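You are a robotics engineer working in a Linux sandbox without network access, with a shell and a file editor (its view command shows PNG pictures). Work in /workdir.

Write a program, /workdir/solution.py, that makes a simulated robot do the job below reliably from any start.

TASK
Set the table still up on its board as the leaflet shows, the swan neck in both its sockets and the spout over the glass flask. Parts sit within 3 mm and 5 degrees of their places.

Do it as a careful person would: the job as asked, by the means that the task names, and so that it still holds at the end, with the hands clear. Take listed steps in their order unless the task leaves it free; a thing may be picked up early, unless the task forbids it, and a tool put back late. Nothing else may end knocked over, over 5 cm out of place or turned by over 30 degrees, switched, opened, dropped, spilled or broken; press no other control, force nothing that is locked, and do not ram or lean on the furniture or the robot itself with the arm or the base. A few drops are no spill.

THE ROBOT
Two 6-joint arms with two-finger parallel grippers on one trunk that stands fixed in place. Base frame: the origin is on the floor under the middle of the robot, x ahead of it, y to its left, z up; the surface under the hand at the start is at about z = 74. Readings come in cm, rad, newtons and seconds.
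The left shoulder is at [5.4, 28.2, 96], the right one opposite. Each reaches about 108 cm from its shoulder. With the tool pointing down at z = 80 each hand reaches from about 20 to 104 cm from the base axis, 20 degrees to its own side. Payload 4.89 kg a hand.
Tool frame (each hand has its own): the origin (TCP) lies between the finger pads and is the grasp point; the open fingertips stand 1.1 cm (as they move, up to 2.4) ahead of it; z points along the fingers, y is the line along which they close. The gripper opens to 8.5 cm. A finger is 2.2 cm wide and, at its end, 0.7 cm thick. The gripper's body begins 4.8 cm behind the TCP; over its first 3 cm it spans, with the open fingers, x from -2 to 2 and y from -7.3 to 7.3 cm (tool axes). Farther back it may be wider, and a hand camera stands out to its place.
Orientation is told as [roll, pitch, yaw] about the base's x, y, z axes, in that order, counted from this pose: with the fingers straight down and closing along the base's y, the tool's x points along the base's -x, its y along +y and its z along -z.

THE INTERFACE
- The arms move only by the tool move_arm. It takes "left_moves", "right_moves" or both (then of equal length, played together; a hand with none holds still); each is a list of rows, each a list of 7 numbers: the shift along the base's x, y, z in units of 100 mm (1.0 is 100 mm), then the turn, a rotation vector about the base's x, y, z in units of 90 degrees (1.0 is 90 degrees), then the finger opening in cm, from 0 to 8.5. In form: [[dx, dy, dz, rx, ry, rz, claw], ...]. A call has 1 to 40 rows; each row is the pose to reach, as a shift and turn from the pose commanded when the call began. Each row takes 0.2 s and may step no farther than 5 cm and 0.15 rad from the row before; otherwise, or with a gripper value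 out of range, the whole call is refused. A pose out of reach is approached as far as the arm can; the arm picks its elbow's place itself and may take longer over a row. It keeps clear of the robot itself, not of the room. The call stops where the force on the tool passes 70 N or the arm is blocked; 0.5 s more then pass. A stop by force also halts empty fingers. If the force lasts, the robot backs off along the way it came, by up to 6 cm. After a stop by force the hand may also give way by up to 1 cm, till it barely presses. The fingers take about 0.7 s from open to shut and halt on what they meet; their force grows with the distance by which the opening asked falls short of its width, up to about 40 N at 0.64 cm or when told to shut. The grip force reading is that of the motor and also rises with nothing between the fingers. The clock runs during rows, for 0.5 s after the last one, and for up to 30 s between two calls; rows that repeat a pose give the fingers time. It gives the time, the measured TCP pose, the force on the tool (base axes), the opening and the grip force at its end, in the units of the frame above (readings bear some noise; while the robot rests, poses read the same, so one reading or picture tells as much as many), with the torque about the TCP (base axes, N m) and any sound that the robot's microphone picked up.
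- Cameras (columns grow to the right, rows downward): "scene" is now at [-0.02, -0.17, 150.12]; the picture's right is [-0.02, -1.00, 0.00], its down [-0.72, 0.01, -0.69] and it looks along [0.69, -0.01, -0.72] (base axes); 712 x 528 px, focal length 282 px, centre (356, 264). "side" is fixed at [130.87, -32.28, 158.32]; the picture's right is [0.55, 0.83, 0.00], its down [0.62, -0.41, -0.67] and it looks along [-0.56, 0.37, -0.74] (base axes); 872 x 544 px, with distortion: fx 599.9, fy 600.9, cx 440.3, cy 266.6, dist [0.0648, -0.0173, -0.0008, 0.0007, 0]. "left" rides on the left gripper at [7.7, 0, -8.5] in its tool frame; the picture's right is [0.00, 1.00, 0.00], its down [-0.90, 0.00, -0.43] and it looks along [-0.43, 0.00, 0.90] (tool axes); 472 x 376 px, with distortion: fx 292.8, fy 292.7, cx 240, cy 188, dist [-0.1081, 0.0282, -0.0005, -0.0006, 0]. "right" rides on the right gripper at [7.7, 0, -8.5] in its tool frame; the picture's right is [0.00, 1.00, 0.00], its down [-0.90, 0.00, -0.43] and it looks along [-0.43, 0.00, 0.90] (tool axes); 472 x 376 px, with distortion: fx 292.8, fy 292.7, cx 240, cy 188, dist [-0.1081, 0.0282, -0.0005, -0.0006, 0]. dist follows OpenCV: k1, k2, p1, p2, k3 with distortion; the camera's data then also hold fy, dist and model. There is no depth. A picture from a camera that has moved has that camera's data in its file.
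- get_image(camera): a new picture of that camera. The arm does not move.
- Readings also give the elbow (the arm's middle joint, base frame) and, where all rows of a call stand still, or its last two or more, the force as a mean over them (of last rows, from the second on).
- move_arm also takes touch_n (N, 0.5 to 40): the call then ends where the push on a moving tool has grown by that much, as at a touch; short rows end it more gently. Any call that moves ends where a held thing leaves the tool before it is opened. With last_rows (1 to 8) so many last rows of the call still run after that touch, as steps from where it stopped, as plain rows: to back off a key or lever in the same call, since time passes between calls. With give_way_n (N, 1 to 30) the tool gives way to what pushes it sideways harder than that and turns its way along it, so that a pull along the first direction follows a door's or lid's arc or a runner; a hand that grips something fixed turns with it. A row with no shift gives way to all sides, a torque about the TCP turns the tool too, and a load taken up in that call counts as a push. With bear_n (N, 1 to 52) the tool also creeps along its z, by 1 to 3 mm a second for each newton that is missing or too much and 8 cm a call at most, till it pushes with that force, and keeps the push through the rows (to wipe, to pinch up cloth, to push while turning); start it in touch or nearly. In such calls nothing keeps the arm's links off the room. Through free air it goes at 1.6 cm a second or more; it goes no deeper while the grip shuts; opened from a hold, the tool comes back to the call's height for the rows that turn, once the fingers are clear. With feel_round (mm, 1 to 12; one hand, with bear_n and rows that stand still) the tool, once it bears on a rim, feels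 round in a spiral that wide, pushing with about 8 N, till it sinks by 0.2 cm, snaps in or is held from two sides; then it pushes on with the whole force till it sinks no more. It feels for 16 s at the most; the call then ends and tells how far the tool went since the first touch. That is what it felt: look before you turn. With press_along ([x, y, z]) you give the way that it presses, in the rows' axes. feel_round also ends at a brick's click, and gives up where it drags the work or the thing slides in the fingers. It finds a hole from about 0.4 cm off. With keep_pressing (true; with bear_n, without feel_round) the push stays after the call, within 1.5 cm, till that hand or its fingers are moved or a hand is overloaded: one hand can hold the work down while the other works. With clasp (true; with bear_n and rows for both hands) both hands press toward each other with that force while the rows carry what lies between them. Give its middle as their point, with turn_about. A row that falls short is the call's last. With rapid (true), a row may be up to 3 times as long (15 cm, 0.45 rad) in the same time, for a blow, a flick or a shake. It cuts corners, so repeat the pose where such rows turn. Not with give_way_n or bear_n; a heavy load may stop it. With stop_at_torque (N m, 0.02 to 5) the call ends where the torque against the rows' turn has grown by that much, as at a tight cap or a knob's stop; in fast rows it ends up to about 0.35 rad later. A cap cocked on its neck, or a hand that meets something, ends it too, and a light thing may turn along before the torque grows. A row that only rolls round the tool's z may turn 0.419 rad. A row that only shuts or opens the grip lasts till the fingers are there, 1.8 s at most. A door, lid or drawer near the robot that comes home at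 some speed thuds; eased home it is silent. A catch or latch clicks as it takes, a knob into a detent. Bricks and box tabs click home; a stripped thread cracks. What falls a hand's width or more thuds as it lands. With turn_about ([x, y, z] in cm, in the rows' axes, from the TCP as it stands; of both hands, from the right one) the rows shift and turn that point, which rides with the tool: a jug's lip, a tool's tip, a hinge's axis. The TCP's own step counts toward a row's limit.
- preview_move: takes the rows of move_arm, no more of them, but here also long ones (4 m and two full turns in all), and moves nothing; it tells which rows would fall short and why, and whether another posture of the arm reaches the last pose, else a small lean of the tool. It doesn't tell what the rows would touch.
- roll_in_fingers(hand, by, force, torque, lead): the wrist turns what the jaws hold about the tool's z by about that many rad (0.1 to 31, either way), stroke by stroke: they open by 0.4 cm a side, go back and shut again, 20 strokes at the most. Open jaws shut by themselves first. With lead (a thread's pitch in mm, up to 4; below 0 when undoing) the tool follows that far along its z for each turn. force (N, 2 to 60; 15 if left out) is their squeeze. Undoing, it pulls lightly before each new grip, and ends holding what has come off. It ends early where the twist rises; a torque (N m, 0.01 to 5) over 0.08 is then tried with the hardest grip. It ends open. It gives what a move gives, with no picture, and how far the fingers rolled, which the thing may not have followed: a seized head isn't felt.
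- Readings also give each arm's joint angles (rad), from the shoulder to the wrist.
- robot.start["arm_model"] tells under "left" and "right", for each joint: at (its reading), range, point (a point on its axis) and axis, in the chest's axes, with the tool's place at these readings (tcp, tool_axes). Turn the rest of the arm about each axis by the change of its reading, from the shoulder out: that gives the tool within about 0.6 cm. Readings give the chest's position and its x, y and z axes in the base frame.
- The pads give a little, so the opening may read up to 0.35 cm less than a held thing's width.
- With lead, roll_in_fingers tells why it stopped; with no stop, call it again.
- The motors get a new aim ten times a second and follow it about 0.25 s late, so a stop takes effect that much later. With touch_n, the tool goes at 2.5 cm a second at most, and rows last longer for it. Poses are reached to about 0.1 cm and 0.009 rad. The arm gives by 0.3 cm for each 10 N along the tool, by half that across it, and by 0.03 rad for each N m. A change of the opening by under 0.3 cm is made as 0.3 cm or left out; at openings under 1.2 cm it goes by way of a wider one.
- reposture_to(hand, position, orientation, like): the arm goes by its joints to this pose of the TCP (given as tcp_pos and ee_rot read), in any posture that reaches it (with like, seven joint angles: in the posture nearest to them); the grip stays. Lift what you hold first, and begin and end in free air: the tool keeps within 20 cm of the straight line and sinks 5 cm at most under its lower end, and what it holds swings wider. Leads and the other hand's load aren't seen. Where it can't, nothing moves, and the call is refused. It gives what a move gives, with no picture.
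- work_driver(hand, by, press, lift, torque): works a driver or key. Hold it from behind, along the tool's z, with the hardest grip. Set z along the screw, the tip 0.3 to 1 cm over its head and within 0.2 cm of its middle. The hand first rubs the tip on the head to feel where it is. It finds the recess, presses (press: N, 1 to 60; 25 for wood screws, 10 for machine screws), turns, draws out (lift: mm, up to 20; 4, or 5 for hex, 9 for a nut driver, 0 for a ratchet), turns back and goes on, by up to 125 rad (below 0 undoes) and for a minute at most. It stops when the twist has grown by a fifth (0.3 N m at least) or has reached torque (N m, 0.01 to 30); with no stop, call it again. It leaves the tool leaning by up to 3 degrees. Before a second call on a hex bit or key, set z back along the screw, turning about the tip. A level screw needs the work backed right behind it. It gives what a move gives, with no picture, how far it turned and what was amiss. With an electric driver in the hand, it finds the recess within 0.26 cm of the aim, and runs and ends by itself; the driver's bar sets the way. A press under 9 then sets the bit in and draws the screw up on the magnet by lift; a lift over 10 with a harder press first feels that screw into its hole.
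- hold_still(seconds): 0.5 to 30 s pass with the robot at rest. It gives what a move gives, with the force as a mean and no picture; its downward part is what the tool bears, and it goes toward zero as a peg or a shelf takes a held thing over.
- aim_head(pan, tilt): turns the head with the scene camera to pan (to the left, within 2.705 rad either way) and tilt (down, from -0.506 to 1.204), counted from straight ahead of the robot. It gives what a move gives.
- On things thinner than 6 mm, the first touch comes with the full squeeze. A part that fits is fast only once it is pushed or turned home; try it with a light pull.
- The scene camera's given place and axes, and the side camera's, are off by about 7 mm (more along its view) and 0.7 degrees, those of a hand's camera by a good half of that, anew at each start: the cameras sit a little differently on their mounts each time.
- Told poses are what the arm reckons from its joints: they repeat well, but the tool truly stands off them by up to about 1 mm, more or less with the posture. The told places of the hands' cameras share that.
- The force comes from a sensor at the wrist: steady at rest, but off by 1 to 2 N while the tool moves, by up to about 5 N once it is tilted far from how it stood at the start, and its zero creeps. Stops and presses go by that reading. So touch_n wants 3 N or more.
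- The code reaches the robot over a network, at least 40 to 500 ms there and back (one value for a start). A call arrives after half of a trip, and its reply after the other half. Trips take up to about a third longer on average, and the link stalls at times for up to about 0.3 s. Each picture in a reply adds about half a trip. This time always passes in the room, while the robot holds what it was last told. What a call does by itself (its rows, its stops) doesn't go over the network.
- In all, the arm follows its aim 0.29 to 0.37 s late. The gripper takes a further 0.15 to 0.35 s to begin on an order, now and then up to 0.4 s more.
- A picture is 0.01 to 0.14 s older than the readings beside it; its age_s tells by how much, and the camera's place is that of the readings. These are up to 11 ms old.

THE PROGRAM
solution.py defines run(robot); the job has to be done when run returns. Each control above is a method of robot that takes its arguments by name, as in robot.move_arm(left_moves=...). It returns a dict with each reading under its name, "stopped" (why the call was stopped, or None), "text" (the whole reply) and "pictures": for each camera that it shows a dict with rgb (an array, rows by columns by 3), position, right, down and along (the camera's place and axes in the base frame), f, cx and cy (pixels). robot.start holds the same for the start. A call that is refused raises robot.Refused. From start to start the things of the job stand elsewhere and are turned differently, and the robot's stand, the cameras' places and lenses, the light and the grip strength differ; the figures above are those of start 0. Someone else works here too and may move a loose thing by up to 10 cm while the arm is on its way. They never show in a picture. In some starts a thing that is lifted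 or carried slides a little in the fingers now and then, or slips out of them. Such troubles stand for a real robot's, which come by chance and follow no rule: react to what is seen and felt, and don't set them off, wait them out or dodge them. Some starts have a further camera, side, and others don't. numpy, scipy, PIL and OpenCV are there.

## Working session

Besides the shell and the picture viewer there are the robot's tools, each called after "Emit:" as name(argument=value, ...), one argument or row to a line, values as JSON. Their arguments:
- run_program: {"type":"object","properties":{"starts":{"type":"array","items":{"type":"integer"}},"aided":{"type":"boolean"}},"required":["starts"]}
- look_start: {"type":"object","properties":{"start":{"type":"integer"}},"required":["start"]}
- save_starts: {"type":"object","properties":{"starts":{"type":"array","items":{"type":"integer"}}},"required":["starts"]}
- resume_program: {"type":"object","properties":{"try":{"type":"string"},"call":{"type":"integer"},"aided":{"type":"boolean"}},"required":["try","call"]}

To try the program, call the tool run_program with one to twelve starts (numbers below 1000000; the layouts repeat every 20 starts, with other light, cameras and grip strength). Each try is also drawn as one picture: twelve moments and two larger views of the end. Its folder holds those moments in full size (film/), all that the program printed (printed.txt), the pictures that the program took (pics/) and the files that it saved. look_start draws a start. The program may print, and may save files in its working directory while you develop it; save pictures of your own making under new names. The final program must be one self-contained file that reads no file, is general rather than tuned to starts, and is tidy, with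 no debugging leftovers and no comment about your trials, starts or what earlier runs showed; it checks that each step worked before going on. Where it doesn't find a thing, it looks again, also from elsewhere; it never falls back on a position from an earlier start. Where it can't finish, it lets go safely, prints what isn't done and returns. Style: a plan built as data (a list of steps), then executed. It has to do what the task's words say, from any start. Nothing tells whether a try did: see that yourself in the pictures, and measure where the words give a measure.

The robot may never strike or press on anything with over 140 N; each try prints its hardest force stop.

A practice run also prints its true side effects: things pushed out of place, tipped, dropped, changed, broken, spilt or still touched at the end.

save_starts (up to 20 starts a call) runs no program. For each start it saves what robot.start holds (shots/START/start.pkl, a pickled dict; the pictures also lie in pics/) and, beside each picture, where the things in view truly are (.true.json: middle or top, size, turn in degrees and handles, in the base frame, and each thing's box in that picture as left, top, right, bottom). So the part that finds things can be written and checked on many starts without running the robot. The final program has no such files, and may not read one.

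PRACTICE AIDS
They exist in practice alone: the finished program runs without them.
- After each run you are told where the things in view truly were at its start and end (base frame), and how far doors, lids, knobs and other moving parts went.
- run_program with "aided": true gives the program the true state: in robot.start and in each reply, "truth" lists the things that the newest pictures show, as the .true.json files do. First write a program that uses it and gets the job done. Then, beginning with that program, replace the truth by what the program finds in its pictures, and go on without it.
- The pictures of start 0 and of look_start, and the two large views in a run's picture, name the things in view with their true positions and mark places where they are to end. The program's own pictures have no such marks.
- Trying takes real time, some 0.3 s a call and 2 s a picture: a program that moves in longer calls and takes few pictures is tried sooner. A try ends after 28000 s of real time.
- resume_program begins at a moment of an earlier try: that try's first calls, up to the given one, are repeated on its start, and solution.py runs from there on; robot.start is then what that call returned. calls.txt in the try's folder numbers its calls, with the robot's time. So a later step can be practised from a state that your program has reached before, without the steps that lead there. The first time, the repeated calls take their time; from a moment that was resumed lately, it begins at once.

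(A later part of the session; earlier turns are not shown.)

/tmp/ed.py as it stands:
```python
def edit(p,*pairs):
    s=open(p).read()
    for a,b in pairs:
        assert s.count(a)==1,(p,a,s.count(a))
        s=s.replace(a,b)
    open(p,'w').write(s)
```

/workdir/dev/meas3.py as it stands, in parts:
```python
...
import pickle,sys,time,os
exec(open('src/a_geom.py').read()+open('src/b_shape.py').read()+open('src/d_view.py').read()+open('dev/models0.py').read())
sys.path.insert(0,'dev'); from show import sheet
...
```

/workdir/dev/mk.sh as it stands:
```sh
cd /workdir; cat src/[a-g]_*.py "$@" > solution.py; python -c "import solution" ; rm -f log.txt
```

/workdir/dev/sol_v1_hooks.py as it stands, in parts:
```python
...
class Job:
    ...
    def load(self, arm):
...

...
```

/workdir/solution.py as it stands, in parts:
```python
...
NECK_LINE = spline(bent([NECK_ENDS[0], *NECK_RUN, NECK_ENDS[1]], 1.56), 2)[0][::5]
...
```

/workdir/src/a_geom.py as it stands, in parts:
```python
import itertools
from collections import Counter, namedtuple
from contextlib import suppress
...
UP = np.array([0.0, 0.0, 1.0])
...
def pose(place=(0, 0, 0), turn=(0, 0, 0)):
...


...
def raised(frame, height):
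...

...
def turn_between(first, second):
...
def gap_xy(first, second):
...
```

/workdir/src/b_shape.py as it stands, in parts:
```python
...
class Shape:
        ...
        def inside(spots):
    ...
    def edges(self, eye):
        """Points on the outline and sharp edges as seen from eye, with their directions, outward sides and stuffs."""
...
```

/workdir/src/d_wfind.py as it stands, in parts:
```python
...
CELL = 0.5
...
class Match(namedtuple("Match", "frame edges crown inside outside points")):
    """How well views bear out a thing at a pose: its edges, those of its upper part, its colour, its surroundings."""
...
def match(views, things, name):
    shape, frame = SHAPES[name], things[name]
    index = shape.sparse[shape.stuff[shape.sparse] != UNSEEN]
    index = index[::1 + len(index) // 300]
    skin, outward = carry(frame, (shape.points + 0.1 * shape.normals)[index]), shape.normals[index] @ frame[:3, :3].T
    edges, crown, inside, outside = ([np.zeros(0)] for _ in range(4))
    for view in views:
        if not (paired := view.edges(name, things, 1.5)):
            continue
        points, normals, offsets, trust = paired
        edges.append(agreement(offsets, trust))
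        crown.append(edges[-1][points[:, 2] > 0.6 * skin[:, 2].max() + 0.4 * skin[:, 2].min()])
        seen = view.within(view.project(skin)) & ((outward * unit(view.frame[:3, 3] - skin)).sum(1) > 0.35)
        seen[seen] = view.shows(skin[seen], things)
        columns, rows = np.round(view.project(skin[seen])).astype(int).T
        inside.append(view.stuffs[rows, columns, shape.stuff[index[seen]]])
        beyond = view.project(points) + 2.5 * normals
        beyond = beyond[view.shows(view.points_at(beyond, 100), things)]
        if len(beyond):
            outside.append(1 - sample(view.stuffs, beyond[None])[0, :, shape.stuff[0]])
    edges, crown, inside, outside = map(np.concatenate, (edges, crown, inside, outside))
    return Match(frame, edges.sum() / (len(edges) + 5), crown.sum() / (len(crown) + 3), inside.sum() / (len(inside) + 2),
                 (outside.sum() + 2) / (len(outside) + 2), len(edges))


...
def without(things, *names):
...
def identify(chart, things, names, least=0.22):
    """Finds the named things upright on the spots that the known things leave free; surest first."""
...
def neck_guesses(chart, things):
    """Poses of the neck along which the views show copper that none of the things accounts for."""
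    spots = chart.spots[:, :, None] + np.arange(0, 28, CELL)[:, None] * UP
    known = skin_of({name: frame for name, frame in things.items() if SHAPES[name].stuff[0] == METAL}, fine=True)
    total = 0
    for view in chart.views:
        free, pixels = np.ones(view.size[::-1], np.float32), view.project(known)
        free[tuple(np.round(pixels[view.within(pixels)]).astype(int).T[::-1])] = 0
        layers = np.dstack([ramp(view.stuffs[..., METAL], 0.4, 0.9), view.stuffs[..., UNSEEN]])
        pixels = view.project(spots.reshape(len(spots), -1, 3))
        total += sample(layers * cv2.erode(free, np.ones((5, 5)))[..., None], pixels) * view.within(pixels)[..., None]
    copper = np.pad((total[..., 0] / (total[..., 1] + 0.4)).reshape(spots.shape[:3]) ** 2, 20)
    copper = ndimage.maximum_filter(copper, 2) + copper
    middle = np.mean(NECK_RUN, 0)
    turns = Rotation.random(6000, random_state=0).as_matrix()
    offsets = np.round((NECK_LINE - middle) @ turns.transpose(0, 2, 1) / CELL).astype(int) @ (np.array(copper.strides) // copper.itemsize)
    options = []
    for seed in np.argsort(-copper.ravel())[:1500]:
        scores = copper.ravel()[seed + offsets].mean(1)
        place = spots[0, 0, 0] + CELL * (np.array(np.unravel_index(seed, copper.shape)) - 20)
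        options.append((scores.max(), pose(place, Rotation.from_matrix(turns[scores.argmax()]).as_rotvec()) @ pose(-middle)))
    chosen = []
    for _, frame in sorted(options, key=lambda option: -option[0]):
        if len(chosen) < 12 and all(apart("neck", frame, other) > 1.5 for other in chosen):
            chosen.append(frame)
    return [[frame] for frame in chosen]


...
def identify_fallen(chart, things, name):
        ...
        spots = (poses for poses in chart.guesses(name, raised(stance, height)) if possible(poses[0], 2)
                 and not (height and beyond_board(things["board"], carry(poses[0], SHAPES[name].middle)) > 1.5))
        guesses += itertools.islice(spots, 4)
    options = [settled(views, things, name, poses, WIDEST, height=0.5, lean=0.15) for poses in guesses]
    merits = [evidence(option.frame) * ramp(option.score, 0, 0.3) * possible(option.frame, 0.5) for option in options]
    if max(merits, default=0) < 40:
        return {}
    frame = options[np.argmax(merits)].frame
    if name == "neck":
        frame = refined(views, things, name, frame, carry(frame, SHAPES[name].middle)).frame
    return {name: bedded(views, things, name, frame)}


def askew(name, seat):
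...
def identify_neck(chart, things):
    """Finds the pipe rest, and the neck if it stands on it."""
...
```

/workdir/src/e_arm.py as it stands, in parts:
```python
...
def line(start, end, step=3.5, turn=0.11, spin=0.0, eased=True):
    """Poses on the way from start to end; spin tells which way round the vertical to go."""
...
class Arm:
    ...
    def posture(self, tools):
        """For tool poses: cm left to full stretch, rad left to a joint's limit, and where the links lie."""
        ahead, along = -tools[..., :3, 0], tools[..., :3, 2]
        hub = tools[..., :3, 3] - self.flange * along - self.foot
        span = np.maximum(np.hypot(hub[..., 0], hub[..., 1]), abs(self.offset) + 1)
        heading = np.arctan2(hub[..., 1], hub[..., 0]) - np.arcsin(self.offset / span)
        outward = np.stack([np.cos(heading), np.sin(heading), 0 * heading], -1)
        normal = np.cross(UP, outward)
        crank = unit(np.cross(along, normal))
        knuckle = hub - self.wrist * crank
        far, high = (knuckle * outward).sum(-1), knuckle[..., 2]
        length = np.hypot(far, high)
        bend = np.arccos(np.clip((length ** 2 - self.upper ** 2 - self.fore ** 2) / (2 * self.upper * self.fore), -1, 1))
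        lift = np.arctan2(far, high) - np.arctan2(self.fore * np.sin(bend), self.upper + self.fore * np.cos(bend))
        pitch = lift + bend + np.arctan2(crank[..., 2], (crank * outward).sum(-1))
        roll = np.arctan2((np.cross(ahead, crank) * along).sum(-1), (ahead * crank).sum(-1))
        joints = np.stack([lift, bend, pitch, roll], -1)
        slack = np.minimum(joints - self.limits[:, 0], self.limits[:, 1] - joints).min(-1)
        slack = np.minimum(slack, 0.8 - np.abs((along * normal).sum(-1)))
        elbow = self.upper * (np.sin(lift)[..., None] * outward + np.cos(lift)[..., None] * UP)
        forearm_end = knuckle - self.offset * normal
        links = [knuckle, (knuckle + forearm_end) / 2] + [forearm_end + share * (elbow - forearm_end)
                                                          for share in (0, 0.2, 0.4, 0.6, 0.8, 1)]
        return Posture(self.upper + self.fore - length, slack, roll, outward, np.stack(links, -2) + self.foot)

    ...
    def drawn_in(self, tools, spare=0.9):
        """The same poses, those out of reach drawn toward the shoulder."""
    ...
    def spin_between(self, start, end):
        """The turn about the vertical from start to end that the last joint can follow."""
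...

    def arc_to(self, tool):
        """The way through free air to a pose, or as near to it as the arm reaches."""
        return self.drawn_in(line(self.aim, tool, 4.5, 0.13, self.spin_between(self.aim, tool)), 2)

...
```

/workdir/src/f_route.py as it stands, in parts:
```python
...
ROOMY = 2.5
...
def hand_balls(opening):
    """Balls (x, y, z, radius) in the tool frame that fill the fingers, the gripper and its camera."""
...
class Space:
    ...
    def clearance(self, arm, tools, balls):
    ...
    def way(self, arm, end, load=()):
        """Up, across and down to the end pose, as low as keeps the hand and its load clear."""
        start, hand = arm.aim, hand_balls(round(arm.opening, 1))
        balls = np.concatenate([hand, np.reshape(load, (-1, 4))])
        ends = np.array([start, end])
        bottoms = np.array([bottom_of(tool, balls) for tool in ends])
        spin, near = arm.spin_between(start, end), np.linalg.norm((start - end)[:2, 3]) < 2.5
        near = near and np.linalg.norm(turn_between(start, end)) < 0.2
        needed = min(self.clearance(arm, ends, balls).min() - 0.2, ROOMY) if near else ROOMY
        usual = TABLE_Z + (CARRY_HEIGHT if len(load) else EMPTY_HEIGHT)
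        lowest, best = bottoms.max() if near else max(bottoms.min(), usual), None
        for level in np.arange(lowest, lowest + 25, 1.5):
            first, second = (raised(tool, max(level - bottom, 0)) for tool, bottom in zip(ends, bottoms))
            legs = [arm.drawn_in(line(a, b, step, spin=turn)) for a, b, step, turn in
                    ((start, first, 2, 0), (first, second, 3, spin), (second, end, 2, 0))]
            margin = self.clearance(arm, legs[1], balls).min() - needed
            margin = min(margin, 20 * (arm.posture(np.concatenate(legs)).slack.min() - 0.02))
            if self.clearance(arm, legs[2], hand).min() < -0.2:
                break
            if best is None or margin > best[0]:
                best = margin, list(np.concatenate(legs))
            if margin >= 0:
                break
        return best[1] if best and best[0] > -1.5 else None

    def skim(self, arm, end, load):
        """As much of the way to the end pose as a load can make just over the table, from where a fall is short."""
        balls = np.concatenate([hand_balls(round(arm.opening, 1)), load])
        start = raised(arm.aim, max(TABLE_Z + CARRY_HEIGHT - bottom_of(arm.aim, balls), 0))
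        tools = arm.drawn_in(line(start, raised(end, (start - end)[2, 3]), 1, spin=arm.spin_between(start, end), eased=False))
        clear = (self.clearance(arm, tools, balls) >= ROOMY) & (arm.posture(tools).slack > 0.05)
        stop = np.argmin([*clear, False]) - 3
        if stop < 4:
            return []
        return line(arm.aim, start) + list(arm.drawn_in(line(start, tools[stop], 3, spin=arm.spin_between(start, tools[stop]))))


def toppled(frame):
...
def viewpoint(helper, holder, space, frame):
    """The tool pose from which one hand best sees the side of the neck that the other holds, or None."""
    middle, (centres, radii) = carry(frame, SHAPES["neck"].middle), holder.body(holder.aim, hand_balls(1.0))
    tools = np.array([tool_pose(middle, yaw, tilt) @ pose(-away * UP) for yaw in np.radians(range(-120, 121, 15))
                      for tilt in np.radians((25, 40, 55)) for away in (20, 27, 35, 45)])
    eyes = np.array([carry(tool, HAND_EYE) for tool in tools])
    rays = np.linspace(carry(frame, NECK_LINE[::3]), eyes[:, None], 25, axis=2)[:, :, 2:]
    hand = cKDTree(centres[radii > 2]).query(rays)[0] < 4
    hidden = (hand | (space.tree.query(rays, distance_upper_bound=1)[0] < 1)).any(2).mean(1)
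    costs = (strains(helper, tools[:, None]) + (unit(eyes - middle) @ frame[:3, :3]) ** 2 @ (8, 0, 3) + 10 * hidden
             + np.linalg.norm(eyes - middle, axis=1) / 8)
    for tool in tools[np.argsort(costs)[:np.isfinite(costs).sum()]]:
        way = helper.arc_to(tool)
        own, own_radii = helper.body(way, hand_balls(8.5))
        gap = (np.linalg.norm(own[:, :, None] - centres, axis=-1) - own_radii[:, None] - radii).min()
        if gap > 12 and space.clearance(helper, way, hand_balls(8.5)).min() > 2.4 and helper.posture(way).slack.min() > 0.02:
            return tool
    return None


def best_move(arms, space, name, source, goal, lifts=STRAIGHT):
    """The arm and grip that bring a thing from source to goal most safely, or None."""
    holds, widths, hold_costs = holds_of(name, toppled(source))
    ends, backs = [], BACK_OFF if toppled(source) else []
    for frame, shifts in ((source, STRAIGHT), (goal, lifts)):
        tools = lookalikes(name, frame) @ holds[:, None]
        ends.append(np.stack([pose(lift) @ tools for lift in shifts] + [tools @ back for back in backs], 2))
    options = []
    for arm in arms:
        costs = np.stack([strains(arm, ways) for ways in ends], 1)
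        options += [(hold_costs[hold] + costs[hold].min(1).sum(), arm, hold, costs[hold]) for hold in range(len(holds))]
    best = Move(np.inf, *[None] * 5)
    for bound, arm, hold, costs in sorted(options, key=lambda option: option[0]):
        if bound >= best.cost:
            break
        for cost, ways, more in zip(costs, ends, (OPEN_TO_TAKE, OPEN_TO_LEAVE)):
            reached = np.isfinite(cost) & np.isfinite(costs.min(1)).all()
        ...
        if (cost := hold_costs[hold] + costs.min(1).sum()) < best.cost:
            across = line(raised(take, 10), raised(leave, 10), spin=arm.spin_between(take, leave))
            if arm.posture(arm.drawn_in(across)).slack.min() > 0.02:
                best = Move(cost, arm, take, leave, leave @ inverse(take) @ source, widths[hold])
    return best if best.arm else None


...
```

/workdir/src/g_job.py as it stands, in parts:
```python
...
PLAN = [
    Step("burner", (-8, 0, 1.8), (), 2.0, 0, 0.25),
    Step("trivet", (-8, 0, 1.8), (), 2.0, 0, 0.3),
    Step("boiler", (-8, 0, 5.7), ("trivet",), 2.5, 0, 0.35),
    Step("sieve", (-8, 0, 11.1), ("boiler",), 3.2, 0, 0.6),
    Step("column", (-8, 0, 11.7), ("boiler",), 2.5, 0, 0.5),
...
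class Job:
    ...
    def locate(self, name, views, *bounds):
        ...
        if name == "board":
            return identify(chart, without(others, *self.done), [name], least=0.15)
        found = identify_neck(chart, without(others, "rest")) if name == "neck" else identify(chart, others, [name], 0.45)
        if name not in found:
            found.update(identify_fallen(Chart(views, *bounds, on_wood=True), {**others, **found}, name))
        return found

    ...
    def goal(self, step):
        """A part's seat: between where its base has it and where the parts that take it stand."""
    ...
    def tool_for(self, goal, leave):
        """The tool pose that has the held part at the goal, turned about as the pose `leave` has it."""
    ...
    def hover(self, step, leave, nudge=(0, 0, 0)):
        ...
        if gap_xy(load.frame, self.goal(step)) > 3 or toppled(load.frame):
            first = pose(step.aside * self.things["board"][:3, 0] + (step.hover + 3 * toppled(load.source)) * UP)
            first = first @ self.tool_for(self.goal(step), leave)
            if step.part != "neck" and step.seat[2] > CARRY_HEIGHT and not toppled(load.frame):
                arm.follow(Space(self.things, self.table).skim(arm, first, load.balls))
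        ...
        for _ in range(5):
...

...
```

```bash
cd /workdir; sh dev/mk.sh; awk 'length>120{print FILENAME": "FNR": "length}' src/*.py; python - <<'E'
import ast,re,collections
s=open('solution.py').read(); t=ast.parse(s)
names=collections.Counter(re.findall(r'[A-Za-z_]\w*',s))
print([n for n,c in names.items() if c==1 and any(isinstance(x,(ast.FunctionDef,ast.ClassDef)) and x.name==n or isinstance(x,ast.Name) and x.id==n and isinstance(x.ctx,ast.Store) or isinstance(x,ast.Attribute) and x.attr==n and isinstance(x.ctx,ast.Store) or isinstance(x,ast.alias) and x.name==n or isinstance(x,ast.arg) and x.arg==n for x in ast.walk(t))])
print(len(s.split('\n')), [m.start() for m in re.finditer(r'\n\n\n\n',s)])
E
cat src/b_shape.py src/d_view.py
```

```text
src/b_shape.py: 157: 122
src/d_wfind.py: 103: 121
src/d_wfind.py: 291: 138
src/d_wfind.py: 296: 125
src/e_arm.py: 91: 121
src/f_route.py: 84: 126
src/f_route.py: 89: 128
src/f_route.py: 139: 125
src/g_job.py: 230: 122
['numpy']
1878 [10188]
# ---------------------------------------------------------------- shapes

GRAIN = 0.16
SECTION_CELL = 0.02
TABLE, METAL, IRON, WOOD, GLASS, PAPER, UNSEEN = range(7)


def count(length, least=2):
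    return max(least, int(length / GRAIN + 1.63))


def spline(knots, least):
    """Evenly spaced points on a smooth curve through the knots, and its directions there."""
    knots = np.array(knots, float)
    way = np.r_[0, np.cumsum(np.linalg.norm(np.diff(knots, axis=0), axis=1))]
    curve, marks = PchipInterpolator(way, knots), np.linspace(0, way[-1], count(way[-1], least))
    return curve(marks), unit(curve(marks, 1))


def bent(corners, radius):
    """A path through the corners with its bends rounded."""
    corners = np.array(corners, float)
    path = [corners[0]]
    for before, corner, after in zip(corners, corners[1:], corners[2:]):
        start, end = corner + unit(before - corner) * radius, corner + unit(after - corner) * radius
        path.append((path[-1] + start) / 2)
        path += [(1 - t) ** 2 * start + 2 * t * (1 - t) * corner + t * t * end for t in np.linspace(0, 1, 7)]
    return path + [(path[-1] + corners[-1]) / 2, corners[-1]]


def thinned(points, cell):
    """Indices of one point in each cell of a grid."""
    cells = np.floor(points / cell).astype(np.int64)
    return np.unique(cells @ 4099 ** np.arange(points.shape[1]), return_index=True)[1]


def ray_spans(points, eye, low, high):
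    """Where the rays from points to eye enter and leave a box."""
    ways = unit(eye - points) + 1e-12
    a, b = (low - points) / ways, (high - points) / ways
    near = np.maximum(np.minimum(a, b).max(1), 0)
    far = np.minimum(np.maximum(a, b).min(1), np.linalg.norm(eye - points, axis=1))
    return near, far


class Shape:
    """A rigid thing: points on its skin, its sharp edges, and solids that block the view."""

    def __init__(self):
        self.patches, self.solids = [], []
        self.creases = [(*np.zeros((3, 0, 3)), np.zeros(0, int))]

    def patch(self, points, normals, stuff):
        self.patches.append((points, np.broadcast_to(normals, points.shape), stuff))

    def crease(self, points, along, away, stuff):
        self.creases.append((points, 0 * points + along, 0 * points + away, np.full(len(points), stuff)))

    def lathe(self, stuff, *runs, at=(0, 0, 0)):
        """Turns a profile about z. Its runs of (r, z) go anticlockwise and meet at sharp edges."""
        curves = [spline(run, 3 * len(run) - 4) for run in runs]
        profile = np.concatenate([line for line, _ in curves])
        (reach, top), bottom = profile.max(0), profile[:, 1].min()
        angles = np.linspace(0, 2 * np.pi, count(2 * np.pi * reach, 33))
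        out = np.stack([np.cos(angles), np.sin(angles), 0 * angles], -1)
        corners = {}
        for run, (line, ahead) in zip(runs, curves):
            normal = ahead[:, ::-1] * [1, -1]
            self.patch(at + line[:, None, :1] * out + line[:, None, 1:] * UP,
                       normal[:, None, :1] * out + normal[:, None, 1:] * UP, stuff)
            for end in (0, -1):
                corners.setdefault(tuple(run[end]), []).append(normal[end])
        for (r, z), normals in corners.items():
            if r > 0 and len(normals) > 1 and normals[0] @ normals[1] < 0.9:
                away = unit(normals[0] + normals[1])
                self.crease(at + r * out + z * UP, np.cross(UP, out), away[0] * out + away[1] * UP, stuff)
        cells = np.round((profile - [0, bottom]) / SECTION_CELL).astype(np.int32)
        section = cv2.fillPoly(np.zeros(cells.max(0)[::-1] + 2, np.uint8), [cells], 1)

        def inside(spots):
            local = spots - at
            radii = np.minimum(np.hypot(local[..., 0], local[..., 1]) / SECTION_CELL + 0.5, section.shape[1] - 1)
            return section[((local[..., 2] - bottom) / SECTION_CELL).astype(int), radii.astype(int)] > 0

        if stuff not in (GLASS, UNSEEN):
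            self.solids.append((np.add(at, (-reach, -reach, bottom)), np.add(at, (reach, reach, top)), inside))
        return self

    def faceted(self, stuff, *corners, at=(0, 0, 0)):
        return self.lathe(stuff, *zip(corners, corners[1:]), at=at)

    def hoop(self, stuff, radius, thickness, at):
        angles = np.linspace(-np.pi / 2, 1.5 * np.pi - 0.01, 13)
        return self.lathe(stuff, np.c_[radius + thickness * np.cos(angles), thickness * np.sin(angles)], at=at)

    def tube(self, stuff, radius, path, side=(0, 1, 0)):
        """A round bar along a flat path; side is the normal of the path's plane."""
        line, ahead = spline(path, 2 * len(path))
        angles = np.linspace(0, 2 * np.pi, 25)[:, None]
        normals = np.cos(angles) * np.cross(ahead, side)[:, None] + np.sin(angles) * side
        self.patch(line[:, None] + radius * normals, normals, stuff)
        tree = cKDTree(line)
        self.solids.append((line.min(0) - radius, line.max(0) + radius,
                            lambda spots: tree.query(spots, distance_upper_bound=radius)[0] < radius))
        return self

    def block(self, stuff, low, high):
        ends, axes = np.array([low, high], float), np.eye(3)
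        marks = [np.linspace(a, b, count((b - a) * 0.6))[:, None] for a, b in zip(low, high)]
        for (i, j, k), a in itertools.product(((0, 1, 2), (1, 2, 0), (2, 0, 1)), (0, 1)):
            face = (marks[j] * axes[j])[:, None] + marks[k] * axes[k] + ends[a, i] * axes[i]
            self.patch(face, (2 * a - 1) * axes[i], stuff)
            for b in (0, 1):
                line = marks[k] * axes[k] + ends[a, i] * axes[i] + ends[b, j] * axes[j]
                away = unit((2 * a - 1) * axes[i] + (2 * b - 1) * axes[j])
                self.crease(line, axes[k], away, stuff)
        self.solids.append((ends[0], ends[1], None))
        return self

    def done(self):
        pairs, first = [], 0
        for points, _, _ in self.patches:
            index = first + np.arange(points[..., 0].size).reshape(points.shape[:2])
            first += index.size
            pairs += [np.c_[index[1:].ravel(), index[:-1].ravel()], np.c_[index[:, 1:].ravel(), index[:, :-1].ravel()]]
        self.pairs = np.concatenate(pairs)
        self.points = np.concatenate([points.reshape(-1, 3) for points, _, _ in self.patches])
        self.normals = np.concatenate([normals.reshape(-1, 3) for _, normals, _ in self.patches])
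        self.stuff = np.concatenate([np.full(points[..., 0].size, stuff) for points, _, stuff in self.patches])
        self.sharp = [np.concatenate(column) for column in zip(*self.creases)]
        self.middle = (self.points.min(0) + self.points.max(0)) / 2
        self.radius = np.linalg.norm(self.points - self.middle, axis=1).max()
        self.fine = thinned(self.points, 0.22)
        self.sparse = thinned(np.c_[self.points, self.normals * 0.3], 0.45)
        few = self.points[self.sparse]
        self.weights = 1 / cKDTree(few).query_ball_point(few, 2.0, return_length=True)
        return self

    def edges(self, eye):
        """Points on the outline and sharp edges as seen from eye, with their directions, outward sides and stuffs."""
        facing = np.einsum("ij,ij->i", self.normals, eye - self.points)
        a, b = self.pairs[(facing[self.pairs[:, 0]] > 0) != (facing[self.pairs[:, 1]] > 0)].T
        share = (facing[a] / (facing[a] - facing[b]))[:, None]
        points = self.points[a] + share * (self.points[b] - self.points[a])
        normals = unit(self.normals[a] + share * (self.normals[b] - self.normals[a]))
        smooth = points, unit(np.cross(normals, eye - points)), normals, self.stuff[a]
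        return [np.concatenate(pair) for pair in zip(smooth, self.sharp)]

    def hides(self, points, eye):
        hidden = np.zeros(len(points), bool)
        for low, high, inside in self.solids:
            near, far = ray_spans(points, eye, low, high)
            passing = np.flatnonzero((far > near) & ~hidden)
            if inside is None:
                hidden[passing] = True
            elif len(passing):
                way = np.minimum(near[passing, None] + np.arange(0, (far - near)[passing].max(), 0.1), far[passing, None])
                spots = points[passing, None] + way[..., None] * unit(eye - points[passing])[:, None]
                hidden[passing] = inside(spots).any(1)
        return hidden




# ---------------------------------------------------------------- pictures

MID_TABLE = np.array(list(itertools.product(range(54, 86), range(-48, 49), [TABLE_Z])))


def ramp(values, zero, one):
    return np.clip((values - zero) / (one - zero), 0, 1)


def sample(image, pixels):
    pixels = pixels.astype(np.float32)
    return cv2.remap(image, pixels[..., 0], pixels[..., 1], cv2.INTER_LINEAR, borderMode=cv2.BORDER_REPLICATE)


def finger_tip(opening):
    """How far the fingertips stand ahead of the TCP."""
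    return np.sqrt(5.7 ** 2 - (opening / 2 - 0.6) ** 2) - 3.28


@lru_cache(maxsize=64)
def finger_bars(opening):
    """The fingers and their links as bars: each one's frame in the tool, its half sizes, its half width at its end."""
    tip, half = finger_tip(opening), opening / 2
    inner, outer = (half + 0.75, tip - 4.45), (half + 2.55, tip - 5.1)
    swing = np.arcsin((half - 0.6) / 5.7) - 0.58
    crank = (3.06 + 3.17 * np.cos(swing), -8.35 - 3.17 * np.sin(swing))
    links = [((half + 0.35, tip - 0.35), (half + 0.35, tip - 3.5), 0.35, 1.1, 1.1),
             ((half + 0.95, tip - 1.7), (half + 0.95, tip - 4.4), 0.35, 0.7, 0.7),
             (inner, outer, 0.4, 0.8, 0.8), (outer, crank, 0.5, 1.1, 1.3), (inner, (1.3, -7.75), 0.5, 1.3, 2.1)]
    bars = []
    for (start, end, thick, wide, flare), side in itertools.product(links, (-1, 1)):
        (y, z), (run, rise) = np.add(start, end) / 2, np.subtract(end, start)
        frame = pose((0, side * y, z), (np.arctan2(rise, side * run), 0, 0))
        bars.append((frame, np.array([wide, np.hypot(run, rise) / 2 + 0.35, thick]), flare))
    return bars


class Camera:
    """What is known of a camera: its true pose in its told frame, and how the table's paint looks to it."""

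    def __init__(self):
        self.mount = np.eye(4)
        self.certainty = np.diag(np.repeat([0.45, 0.008], 3) ** -2.0)
        self.paint = None


class View:
    """One picture with its camera, and the hand that carries it, if any."""

    def __init__(self, picture, camera, tool=None, opening=8.5):
        axes = np.stack([picture["right"], picture["down"], picture["along"]], 1)
        self.told = pose(picture["position"], Rotation.from_matrix(axes).as_rotvec())
        self.camera, self.tool, self.opening = camera, tool, opening
        self.focal = np.array([picture["f"], picture.get("fy", picture["f"])])
        self.centre = np.array([picture["cx"], picture["cy"]])
        self.lens = np.array(picture.get("dist", np.zeros(5)), float)
        self.rgb = np.asarray(picture["rgb"])[..., :3]
        self.size = np.array(self.rgb.shape[1::-1])
        r, g, b = np.moveaxis(np.log(cv2.GaussianBlur(self.rgb.astype(np.float32), (0, 0), 0.6) + 25), 2, 0)
        self.tones = np.dstack([(r + 2 * g + b) / 4, (r - b) * 0.9, (g - (r + b) / 2) * 1.2])

    @property
    def frame(self):
        return self.told @ self.camera.mount

    @cached_property
    def stuffs(self):
        """For each pixel how much it looks like each stuff; the last layer is 0 where the hand hides the room."""
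        small = cv2.resize(self.tones, None, fx=0.25, fy=0.25, interpolation=cv2.INTER_AREA)
        free = ~self.behind_fingers(self.points_at(np.indices(small.shape[1::-1]).T.reshape(-1, 2) * 4 + 1.5, 40))
        if self.camera.paint is None:
            pixels = self.project(MID_TABLE[~self.behind_fingers(MID_TABLE)])
            self.camera.paint = np.median(sample(self.tones, pixels[None, self.within(pixels)])[0], 0)
        tones, paint = small.reshape(-1, 3)[free], self.camera.paint
        for width in (0.08, 0.05):
            alike = tones[(np.abs(tones - paint) < np.array([8, 1, 0.5]) * width).all(1)]
            paint = np.median(alike, 0) if len(alike) > 500 else paint
        self.camera.paint = (self.camera.paint + paint) / 2
        light, warm, green = np.moveaxis(self.tones - paint, 2, 0)
        wood = ramp(warm, 0.2, 0.35) * ramp(warm, 0.9, 0.7) * ramp(green, 0.05, 0) * ramp(light, -1.3, -0.9)
        glass = ramp(green, 0.04, 0.1) * ramp(warm, 0.16, 0.06)
        paper = ramp(green, -0.02, -0.05) * ramp(warm, 0.04, 0.1) * ramp(warm, 0.42, 0.3) * ramp(light, -0.9, -0.6)
        metal = np.maximum(ramp(warm, 0.15, 0.4) * (1 - 0.45 * wood), 0.7 * ramp(light, -1.1, -1.5))
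        iron = ramp(light, -0.45, -0.8) * ramp(warm, 0.35, 0.2)
        table = ramp(warm, 0.25, 0.1) * ramp(light, -0.95, -0.55) * (1 - glass) * (1 - paper)
        free = cv2.resize(free.reshape(small.shape[:2]).astype(np.float32), tuple(self.size))
        return (np.dstack([table, metal, iron, wood, glass, paper, 1 + 0 * table]) * free[..., None]).astype(np.float32)

    def project(self, points):
        local = carry(inverse(self.frame), points)
        flat = np.clip(local[..., :2] / np.maximum(local[..., 2:], 0.1), -3, 3)
        x, y = flat[..., 0], flat[..., 1]
        k1, k2, p1, p2, k3 = self.lens
        rr = np.minimum(x * x + y * y, 2.0)
        gain = 1 + rr * (k1 + rr * (k2 + rr * k3))
        curved = np.stack([x * gain + 2 * p1 * x * y + p2 * (rr + 2 * x * x),
                           y * gain + 2 * p2 * x * y + p1 * (rr + 2 * y * y)], -1)
        return curved * self.focal + self.centre

    def points_at(self, pixels, depth):
        flat = cv2.undistortPoints(((pixels - self.centre) / self.focal)[:, None], np.eye(3), self.lens)[:, 0]
        return carry(self.frame, depth * np.c_[flat, np.ones(len(flat))])

    def within(self, pixels, margin=0):
        return ((pixels >= margin) & (pixels <= self.size - 1 - margin)).all(-1)

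    def behind_fingers(self, points):
        hidden = np.zeros(len(points), bool)
        if self.tool is not None:
            for frame, size, _ in finger_bars(round(self.opening, 1)):
                back = inverse(self.tool @ frame)
                near, far = ray_spans(carry(back, points), carry(back, self.frame[:3, 3]), -size - 0.08, size + 0.08)
                hidden |= far > near
        return hidden

    def shows(self, points, things):
        """Which points are hidden neither by the hand nor by the things."""
        eye = self.frame[:3, 3]
        seen = ~self.behind_fingers(points)
        for name, frame in things.items():
            back, shape = inverse(frame), SHAPES[name]
            local, local_eye = carry(back, points), carry(back, eye)
            off_ray = np.linalg.norm(np.cross(shape.middle - local_eye, unit(local - local_eye)), axis=1)
            asked = seen & (off_ray < shape.radius)
            if asked.any():
                seen[asked] = ~shape.hides(local[asked], local_eye)
        return seen

    def edges(self, name, things, reach):
        """Pairs the visible edge points of one of the things with edges in the picture.

        Gives the points, their outward normals in the picture, how far out the picture's edge lies
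        and how much to trust it; None where too little is in view.
        """
        shape, frame = SHAPES[name], things[name]
        middle = carry(frame, shape.middle)
        extent = shape.radius * self.focal[0] / np.linalg.norm(middle - self.frame[:3, 3])
        if not self.within(self.project(middle), -1.5 * extent):
            return None
        points, along, away, stuff = shape.edges(carry(inverse(frame), self.frame[:3, 3]))
        points, along, away = carry(frame, points), along @ frame[:3, :3].T, away @ frame[:3, :3].T
        pixels = self.project(points)
        keep = np.flatnonzero(self.within(pixels, 4))
        keep = keep[thinned(np.c_[pixels[keep], points[keep] @ self.frame[:3, 2] * 6], 2 + reach / 2)]
        keep = keep[self.shows(points[keep] + 0.06 * away[keep], things)]
        if len(keep) < 12:
            return None
        points, pixels = points[keep], pixels[keep]
        normals = unit(self.project(points + 0.01 * along[keep]) - pixels)[:, ::-1] * [1, -1]
        normals[((self.project(points + 0.01 * away[keep]) - pixels) * normals).sum(1) < 0] *= -1
        return points, normals, *self.nearest_edges(pixels, normals, stuff[keep], reach)

    def nearest_edges(self, pixels, normals, stuff, reach):
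        span = int(np.ceil(reach * 1.5)) + 1
        steps = np.arange(-span - 0.5, span + 0.75, 0.5)
        lines = pixels[:, None] + steps[:, None] * normals[:, None]
        sideways = normals[:, None, ::-1] * [1, -1]
        tones = sum(sample(self.tones, lines + side * sideways) for side in (-1.3, 0, 1.3)) / 3
        strength = np.linalg.norm(tones[:, 2:] - tones[:, :-2], axis=-1)
        before, here, after, steps = strength[:, :-2], strength[:, 1:-1], strength[:, 2:], steps[2:-2]
        own = sample(self.stuffs, lines)[np.arange(len(lines)), :, stuff]
        fading = np.where(stuff[:, None] == UNSEEN, 0, own[:, :-4] - own[:, 4:])
        sense = ramp(fading, -0.35, -0.1)
        merit = np.sqrt(here) * ((here > before) & (here >= after)) * np.exp(-0.5 * (steps / reach) ** 2)
        merit *= (0.15 + sense) * (1 + np.clip(fading, 0, 0.5))
        best = np.arange(len(pixels)), merit.argmax(1)
        bend = np.minimum(before[best] - 2 * here[best] + after[best], -1e-6)
        offsets = steps[best[1]] + np.clip(0.25 * (before[best] - after[best]) / bend, -0.5, 0.5)
        return offsets, ramp(here[best], 0.015, 0.085) * (merit[best] > 0) * (0.2 + 0.8 * sense[best])
```

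```bash
cd /workdir; cat > /tmp/e7.py <<'E'
exec(open('/tmp/ed.py').read())
edit('src/a_geom.py',('import itertools\n','''"""Sets the table still up on its board.

The things are known by their shapes. They are found in pictures from the head and the hands, and measured by laying
their edges on those in the pictures. PLAN lists the parts with their seats; Job works through it, checks each step,
and looks anew for whatever has been moved or has slipped.
"""
import itertools
'''))
edit('src/b_shape.py',('''                way = np.minimum(near[passing, None] + np.arange(0, (far - near)[passing].max(), 0.1), far[passing, None])
''','''                steps = np.arange(0, (far - near)[passing].max(), 0.1)
                way = np.minimum(near[passing, None] + steps, far[passing, None])
'''))
edit('src/d_wfind.py',('''    return Match(frame, edges.sum() / (len(edges) + 5), crown.sum() / (len(crown) + 3), inside.sum() / (len(inside) + 2),
                 (outside.sum() + 2) / (len(outside) + 2), len(edges))
''','''    return Match(frame, edges.sum() / (len(edges) + 5), crown.sum() / (len(crown) + 3),
                 inside.sum() / (len(inside) + 2), (outside.sum() + 2) / (len(outside) + 2), len(edges))
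'''),
('''    turns = Rotation.random(6000, random_state=0).as_matrix()
    offsets = np.round((NECK_LINE - middle) @ turns.transpose(0, 2, 1) / CELL).astype(int) @ (np.array(copper.strides) // copper.itemsize)
''','''    turns = Rotation.random(6000, random_state=0)
    cells = np.round((NECK_LINE - middle) @ turns.inv().as_matrix() / CELL).astype(int)
    offsets = cells @ (np.array(copper.strides) // copper.itemsize)
'''),
('''pose(place, Rotation.from_matrix(turns[scores.argmax()]).as_rotvec())''','''pose(place, turns[scores.argmax()].as_rotvec())'''))
edit('src/e_arm.py',('''        bend = np.arccos(np.clip((length ** 2 - self.upper ** 2 - self.fore ** 2) / (2 * self.upper * self.fore), -1, 1))
''','''        cosine = (length ** 2 - self.upper ** 2 - self.fore ** 2) / (2 * self.upper * self.fore)
        bend = np.arccos(np.clip(cosine, -1, 1))
'''),
('''    def arc_to(self, tool):
''','''    def path(self, start, end, step):
        """The straight way between two poses, as far as it is within reach."""
        return self.drawn_in(line(start, end, step, spin=self.spin_between(start, end)))

    def arc_to(self, tool):
'''))
edit('src/f_route.py',('''        tools = arm.drawn_in(line(start, raised(end, (start - end)[2, 3]), 1, spin=arm.spin_between(start, end), eased=False))
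        clear = (self.clearance(arm, tools, balls) >= ROOMY) & (arm.posture(tools).slack > 0.05)
        stop = np.argmin([*clear, False]) - 3
        if stop < 4:
            return []
        return line(arm.aim, start) + list(arm.drawn_in(line(start, tools[stop], 3, spin=arm.spin_between(start, tools[stop]))))
''','''        tools = arm.path(start, raised(end, (start - end)[2, 3]), 1)
        clear = (self.clearance(arm, tools, balls) >= ROOMY) & (arm.posture(tools).slack > 0.05)
        stop = np.argmin([*clear, False]) - 3
        return [*line(arm.aim, start), *arm.path(start, tools[stop], 3)] if stop > 4 else []
'''),
('''            across = line(raised(take, 10), raised(leave, 10), spin=arm.spin_between(take, leave))
            if arm.posture(arm.drawn_in(across)).slack.min() > 0.02:
''','''            if arm.posture(arm.path(raised(take, 10), raised(leave, 10), 3.5)).slack.min() > 0.02:
'''),
('''        if gap > 12 and space.clearance(helper, way, hand_balls(8.5)).min() > 2.4 and helper.posture(way).slack.min() > 0.02:
''','''        room = space.clearance(helper, way, hand_balls(8.5)).min()
        if gap > 12 and room > 2.4 and helper.posture(way).slack.min() > 0.02:
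'''),
('''        spin, near = arm.spin_between(start, end), np.linalg.norm((start - end)[:2, 3]) < 2.5
        near = near and np.linalg.norm(turn_between(start, end)) < 0.2
''','''        near = gap_xy(start, end) < 2.5 and np.linalg.norm(turn_between(start, end)) < 0.2
'''),
('''            legs = [arm.drawn_in(line(a, b, step, spin=turn)) for a, b, step, turn in
                    ((start, first, 2, 0), (first, second, 3, spin), (second, end, 2, 0))]
''','''            legs = [arm.path(start, first, 2), arm.path(first, second, 3), arm.path(second, end, 2)]
'''))
edit('src/g_job.py',('''        found = identify_neck(chart, without(others, "rest")) if name == "neck" else identify(chart, others, [name], 0.45)
''','''        if name == "neck":
            found = identify_neck(chart, without(others, "rest"))
        else:
            found = identify(chart, others, [name], least=0.45)
'''),
('''            first = pose(step.aside * self.things["board"][:3, 0] + (step.hover + 3 * toppled(load.source)) * UP)
            first = first @ self.tool_for(self.goal(step), leave)
''','''            off_seat = step.aside * self.things["board"][:3, 0] + (step.hover + 3 * toppled(load.source)) * UP
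            first = pose(off_seat) @ self.tool_for(self.goal(step), leave)
'''))
import re,glob
for f in sorted(glob.glob('src/*.py')):
    s=open(f).read().strip('\n')+'\n'
    open(f,'w').write(s if 'a_geom' in f else '\n\n'+s)
E
python /tmp/e7.py; sh dev/mk.sh; awk 'length>120{print FILENAME": "FNR": "length}' src/*.py; grep -c '' solution.py; python - <<'E'
import re
s=open('/workdir/solution.py').read(); print([m.start() for m in re.finditer(r'\n\n\n\n',s)]); print([l for l in s.split('\n') if '#' in l and '-----' not in l])
E
python /tmp/t22* 2>&1 | tail -12 | cut -c1-150
```

```text
1887
[]
['# Lengths are in cm, angles in rad. A pose is a 4 x 4 matrix.', "# A grip closes along the y axis of its frame, on that frame's origin, with the fingertips `depth` beyond it.", '# `fold` is how often a thing looks the same in a full turn (0: it is round). `lying` are its grips once it has toppled.', '# The small pieces that alone tell how an otherwise round part is turned.', '# How many pixels from where it is expected an edge is looked for, in each round of a fit.', "# How a thing may differ from its guess: spreads of three shifts and three turns in the anchor's frame.", '# The fingers go round a toppled part, and off it again, along their own length.', '# An arm takes a thing with the tool at `take` and sets it down at `goal` with the tool at `leave`.', '# seat: where the part ends, in the frame of its base. on: the parts that take it.', '# hover: the height from which it is let down. aside: how far along the board it stays off until then.', '# caught: the height over its seat below which the part is surely inside what takes it.', "# Where each hand looks from: beyond the table's near edge, to its own side, and its yaw in degrees.", "# Shifts along and across the fingers and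 turns about the vertical, tried three at a time where a part won't go in.", '# How far a part may have slid down and turned in the fingers, and its play about such a guess.']
024_start25 170 t97 74.8 | [ 0.05  0.01 -0.12] t90 e0.70 | [ 0.09 -0.03 -0.01] t96 e0.67
024_start25 176 t97 74.8 | [ 0.06  0.03 -0.25] t90 e0.71 | [ 0.09 -0.02 -0.01] t96 e0.70
024_start25 182 t97 74.8 | [ 0.1   0.1  -0.25] t93 e0.69 | [ 0.08  0.09 -0.01] t96 e0.68
024_start27 84 t4 80.9 | [ 0.04  0.06 -0.18] t4 e0.82 | same
024_start27 92 t97 74.8 | [ 0.04  0.01 -0.09] t95 e0.79 | [ 0.05  0.02 -0.01] t96 e0.79
024_start27 98 t97 74.8 | [ 0.08  0.05 -0.09] t100 e0.74 | [ 0.05 -0.03 -0.01] t96 e0.73
024_start27 120 t97 74.8 | [ 0.16  0.1  -0.04] t98 e0.80 | [ 0.14  0.09 -0.01] t96 e0.81
024_start27 126 t97 74.8 | [ 0.2   0.01 -0.08] t98 e0.79 | [ 0.21  0.02 -0.01] t96 e0.77
024_start28 93 t92 76.5 | [-0.04  0.11 -0.05] t91 e0.74 | same
024_start32 107 t97 76.0 | [-0.04 -0.03 -0.1 ] t96 e0.76 | same
027_start25 96 t97 74.8 | [-0.03 -0.05 -0.2 ] t94 e0.75 | [-0.01 -0.04 -0.01] t96 e0.71
027_start26 81 t97 74.8 | [-0.12 -0.04 -0.06] t96 e0.80 | [-0.12 -0.05 -0.01] t96 e0.79
```

```bash
cd /workdir; sh dev/mk.sh dev/hooks.py; rm -rf /tmp/src_bak_5; cp -r src /tmp/src_bak_5; du -sh runs; df -h /workdir | tail -1
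```

```text
7.6G	runs
/dev/vda        252G  9.8G   72G  12% /
```

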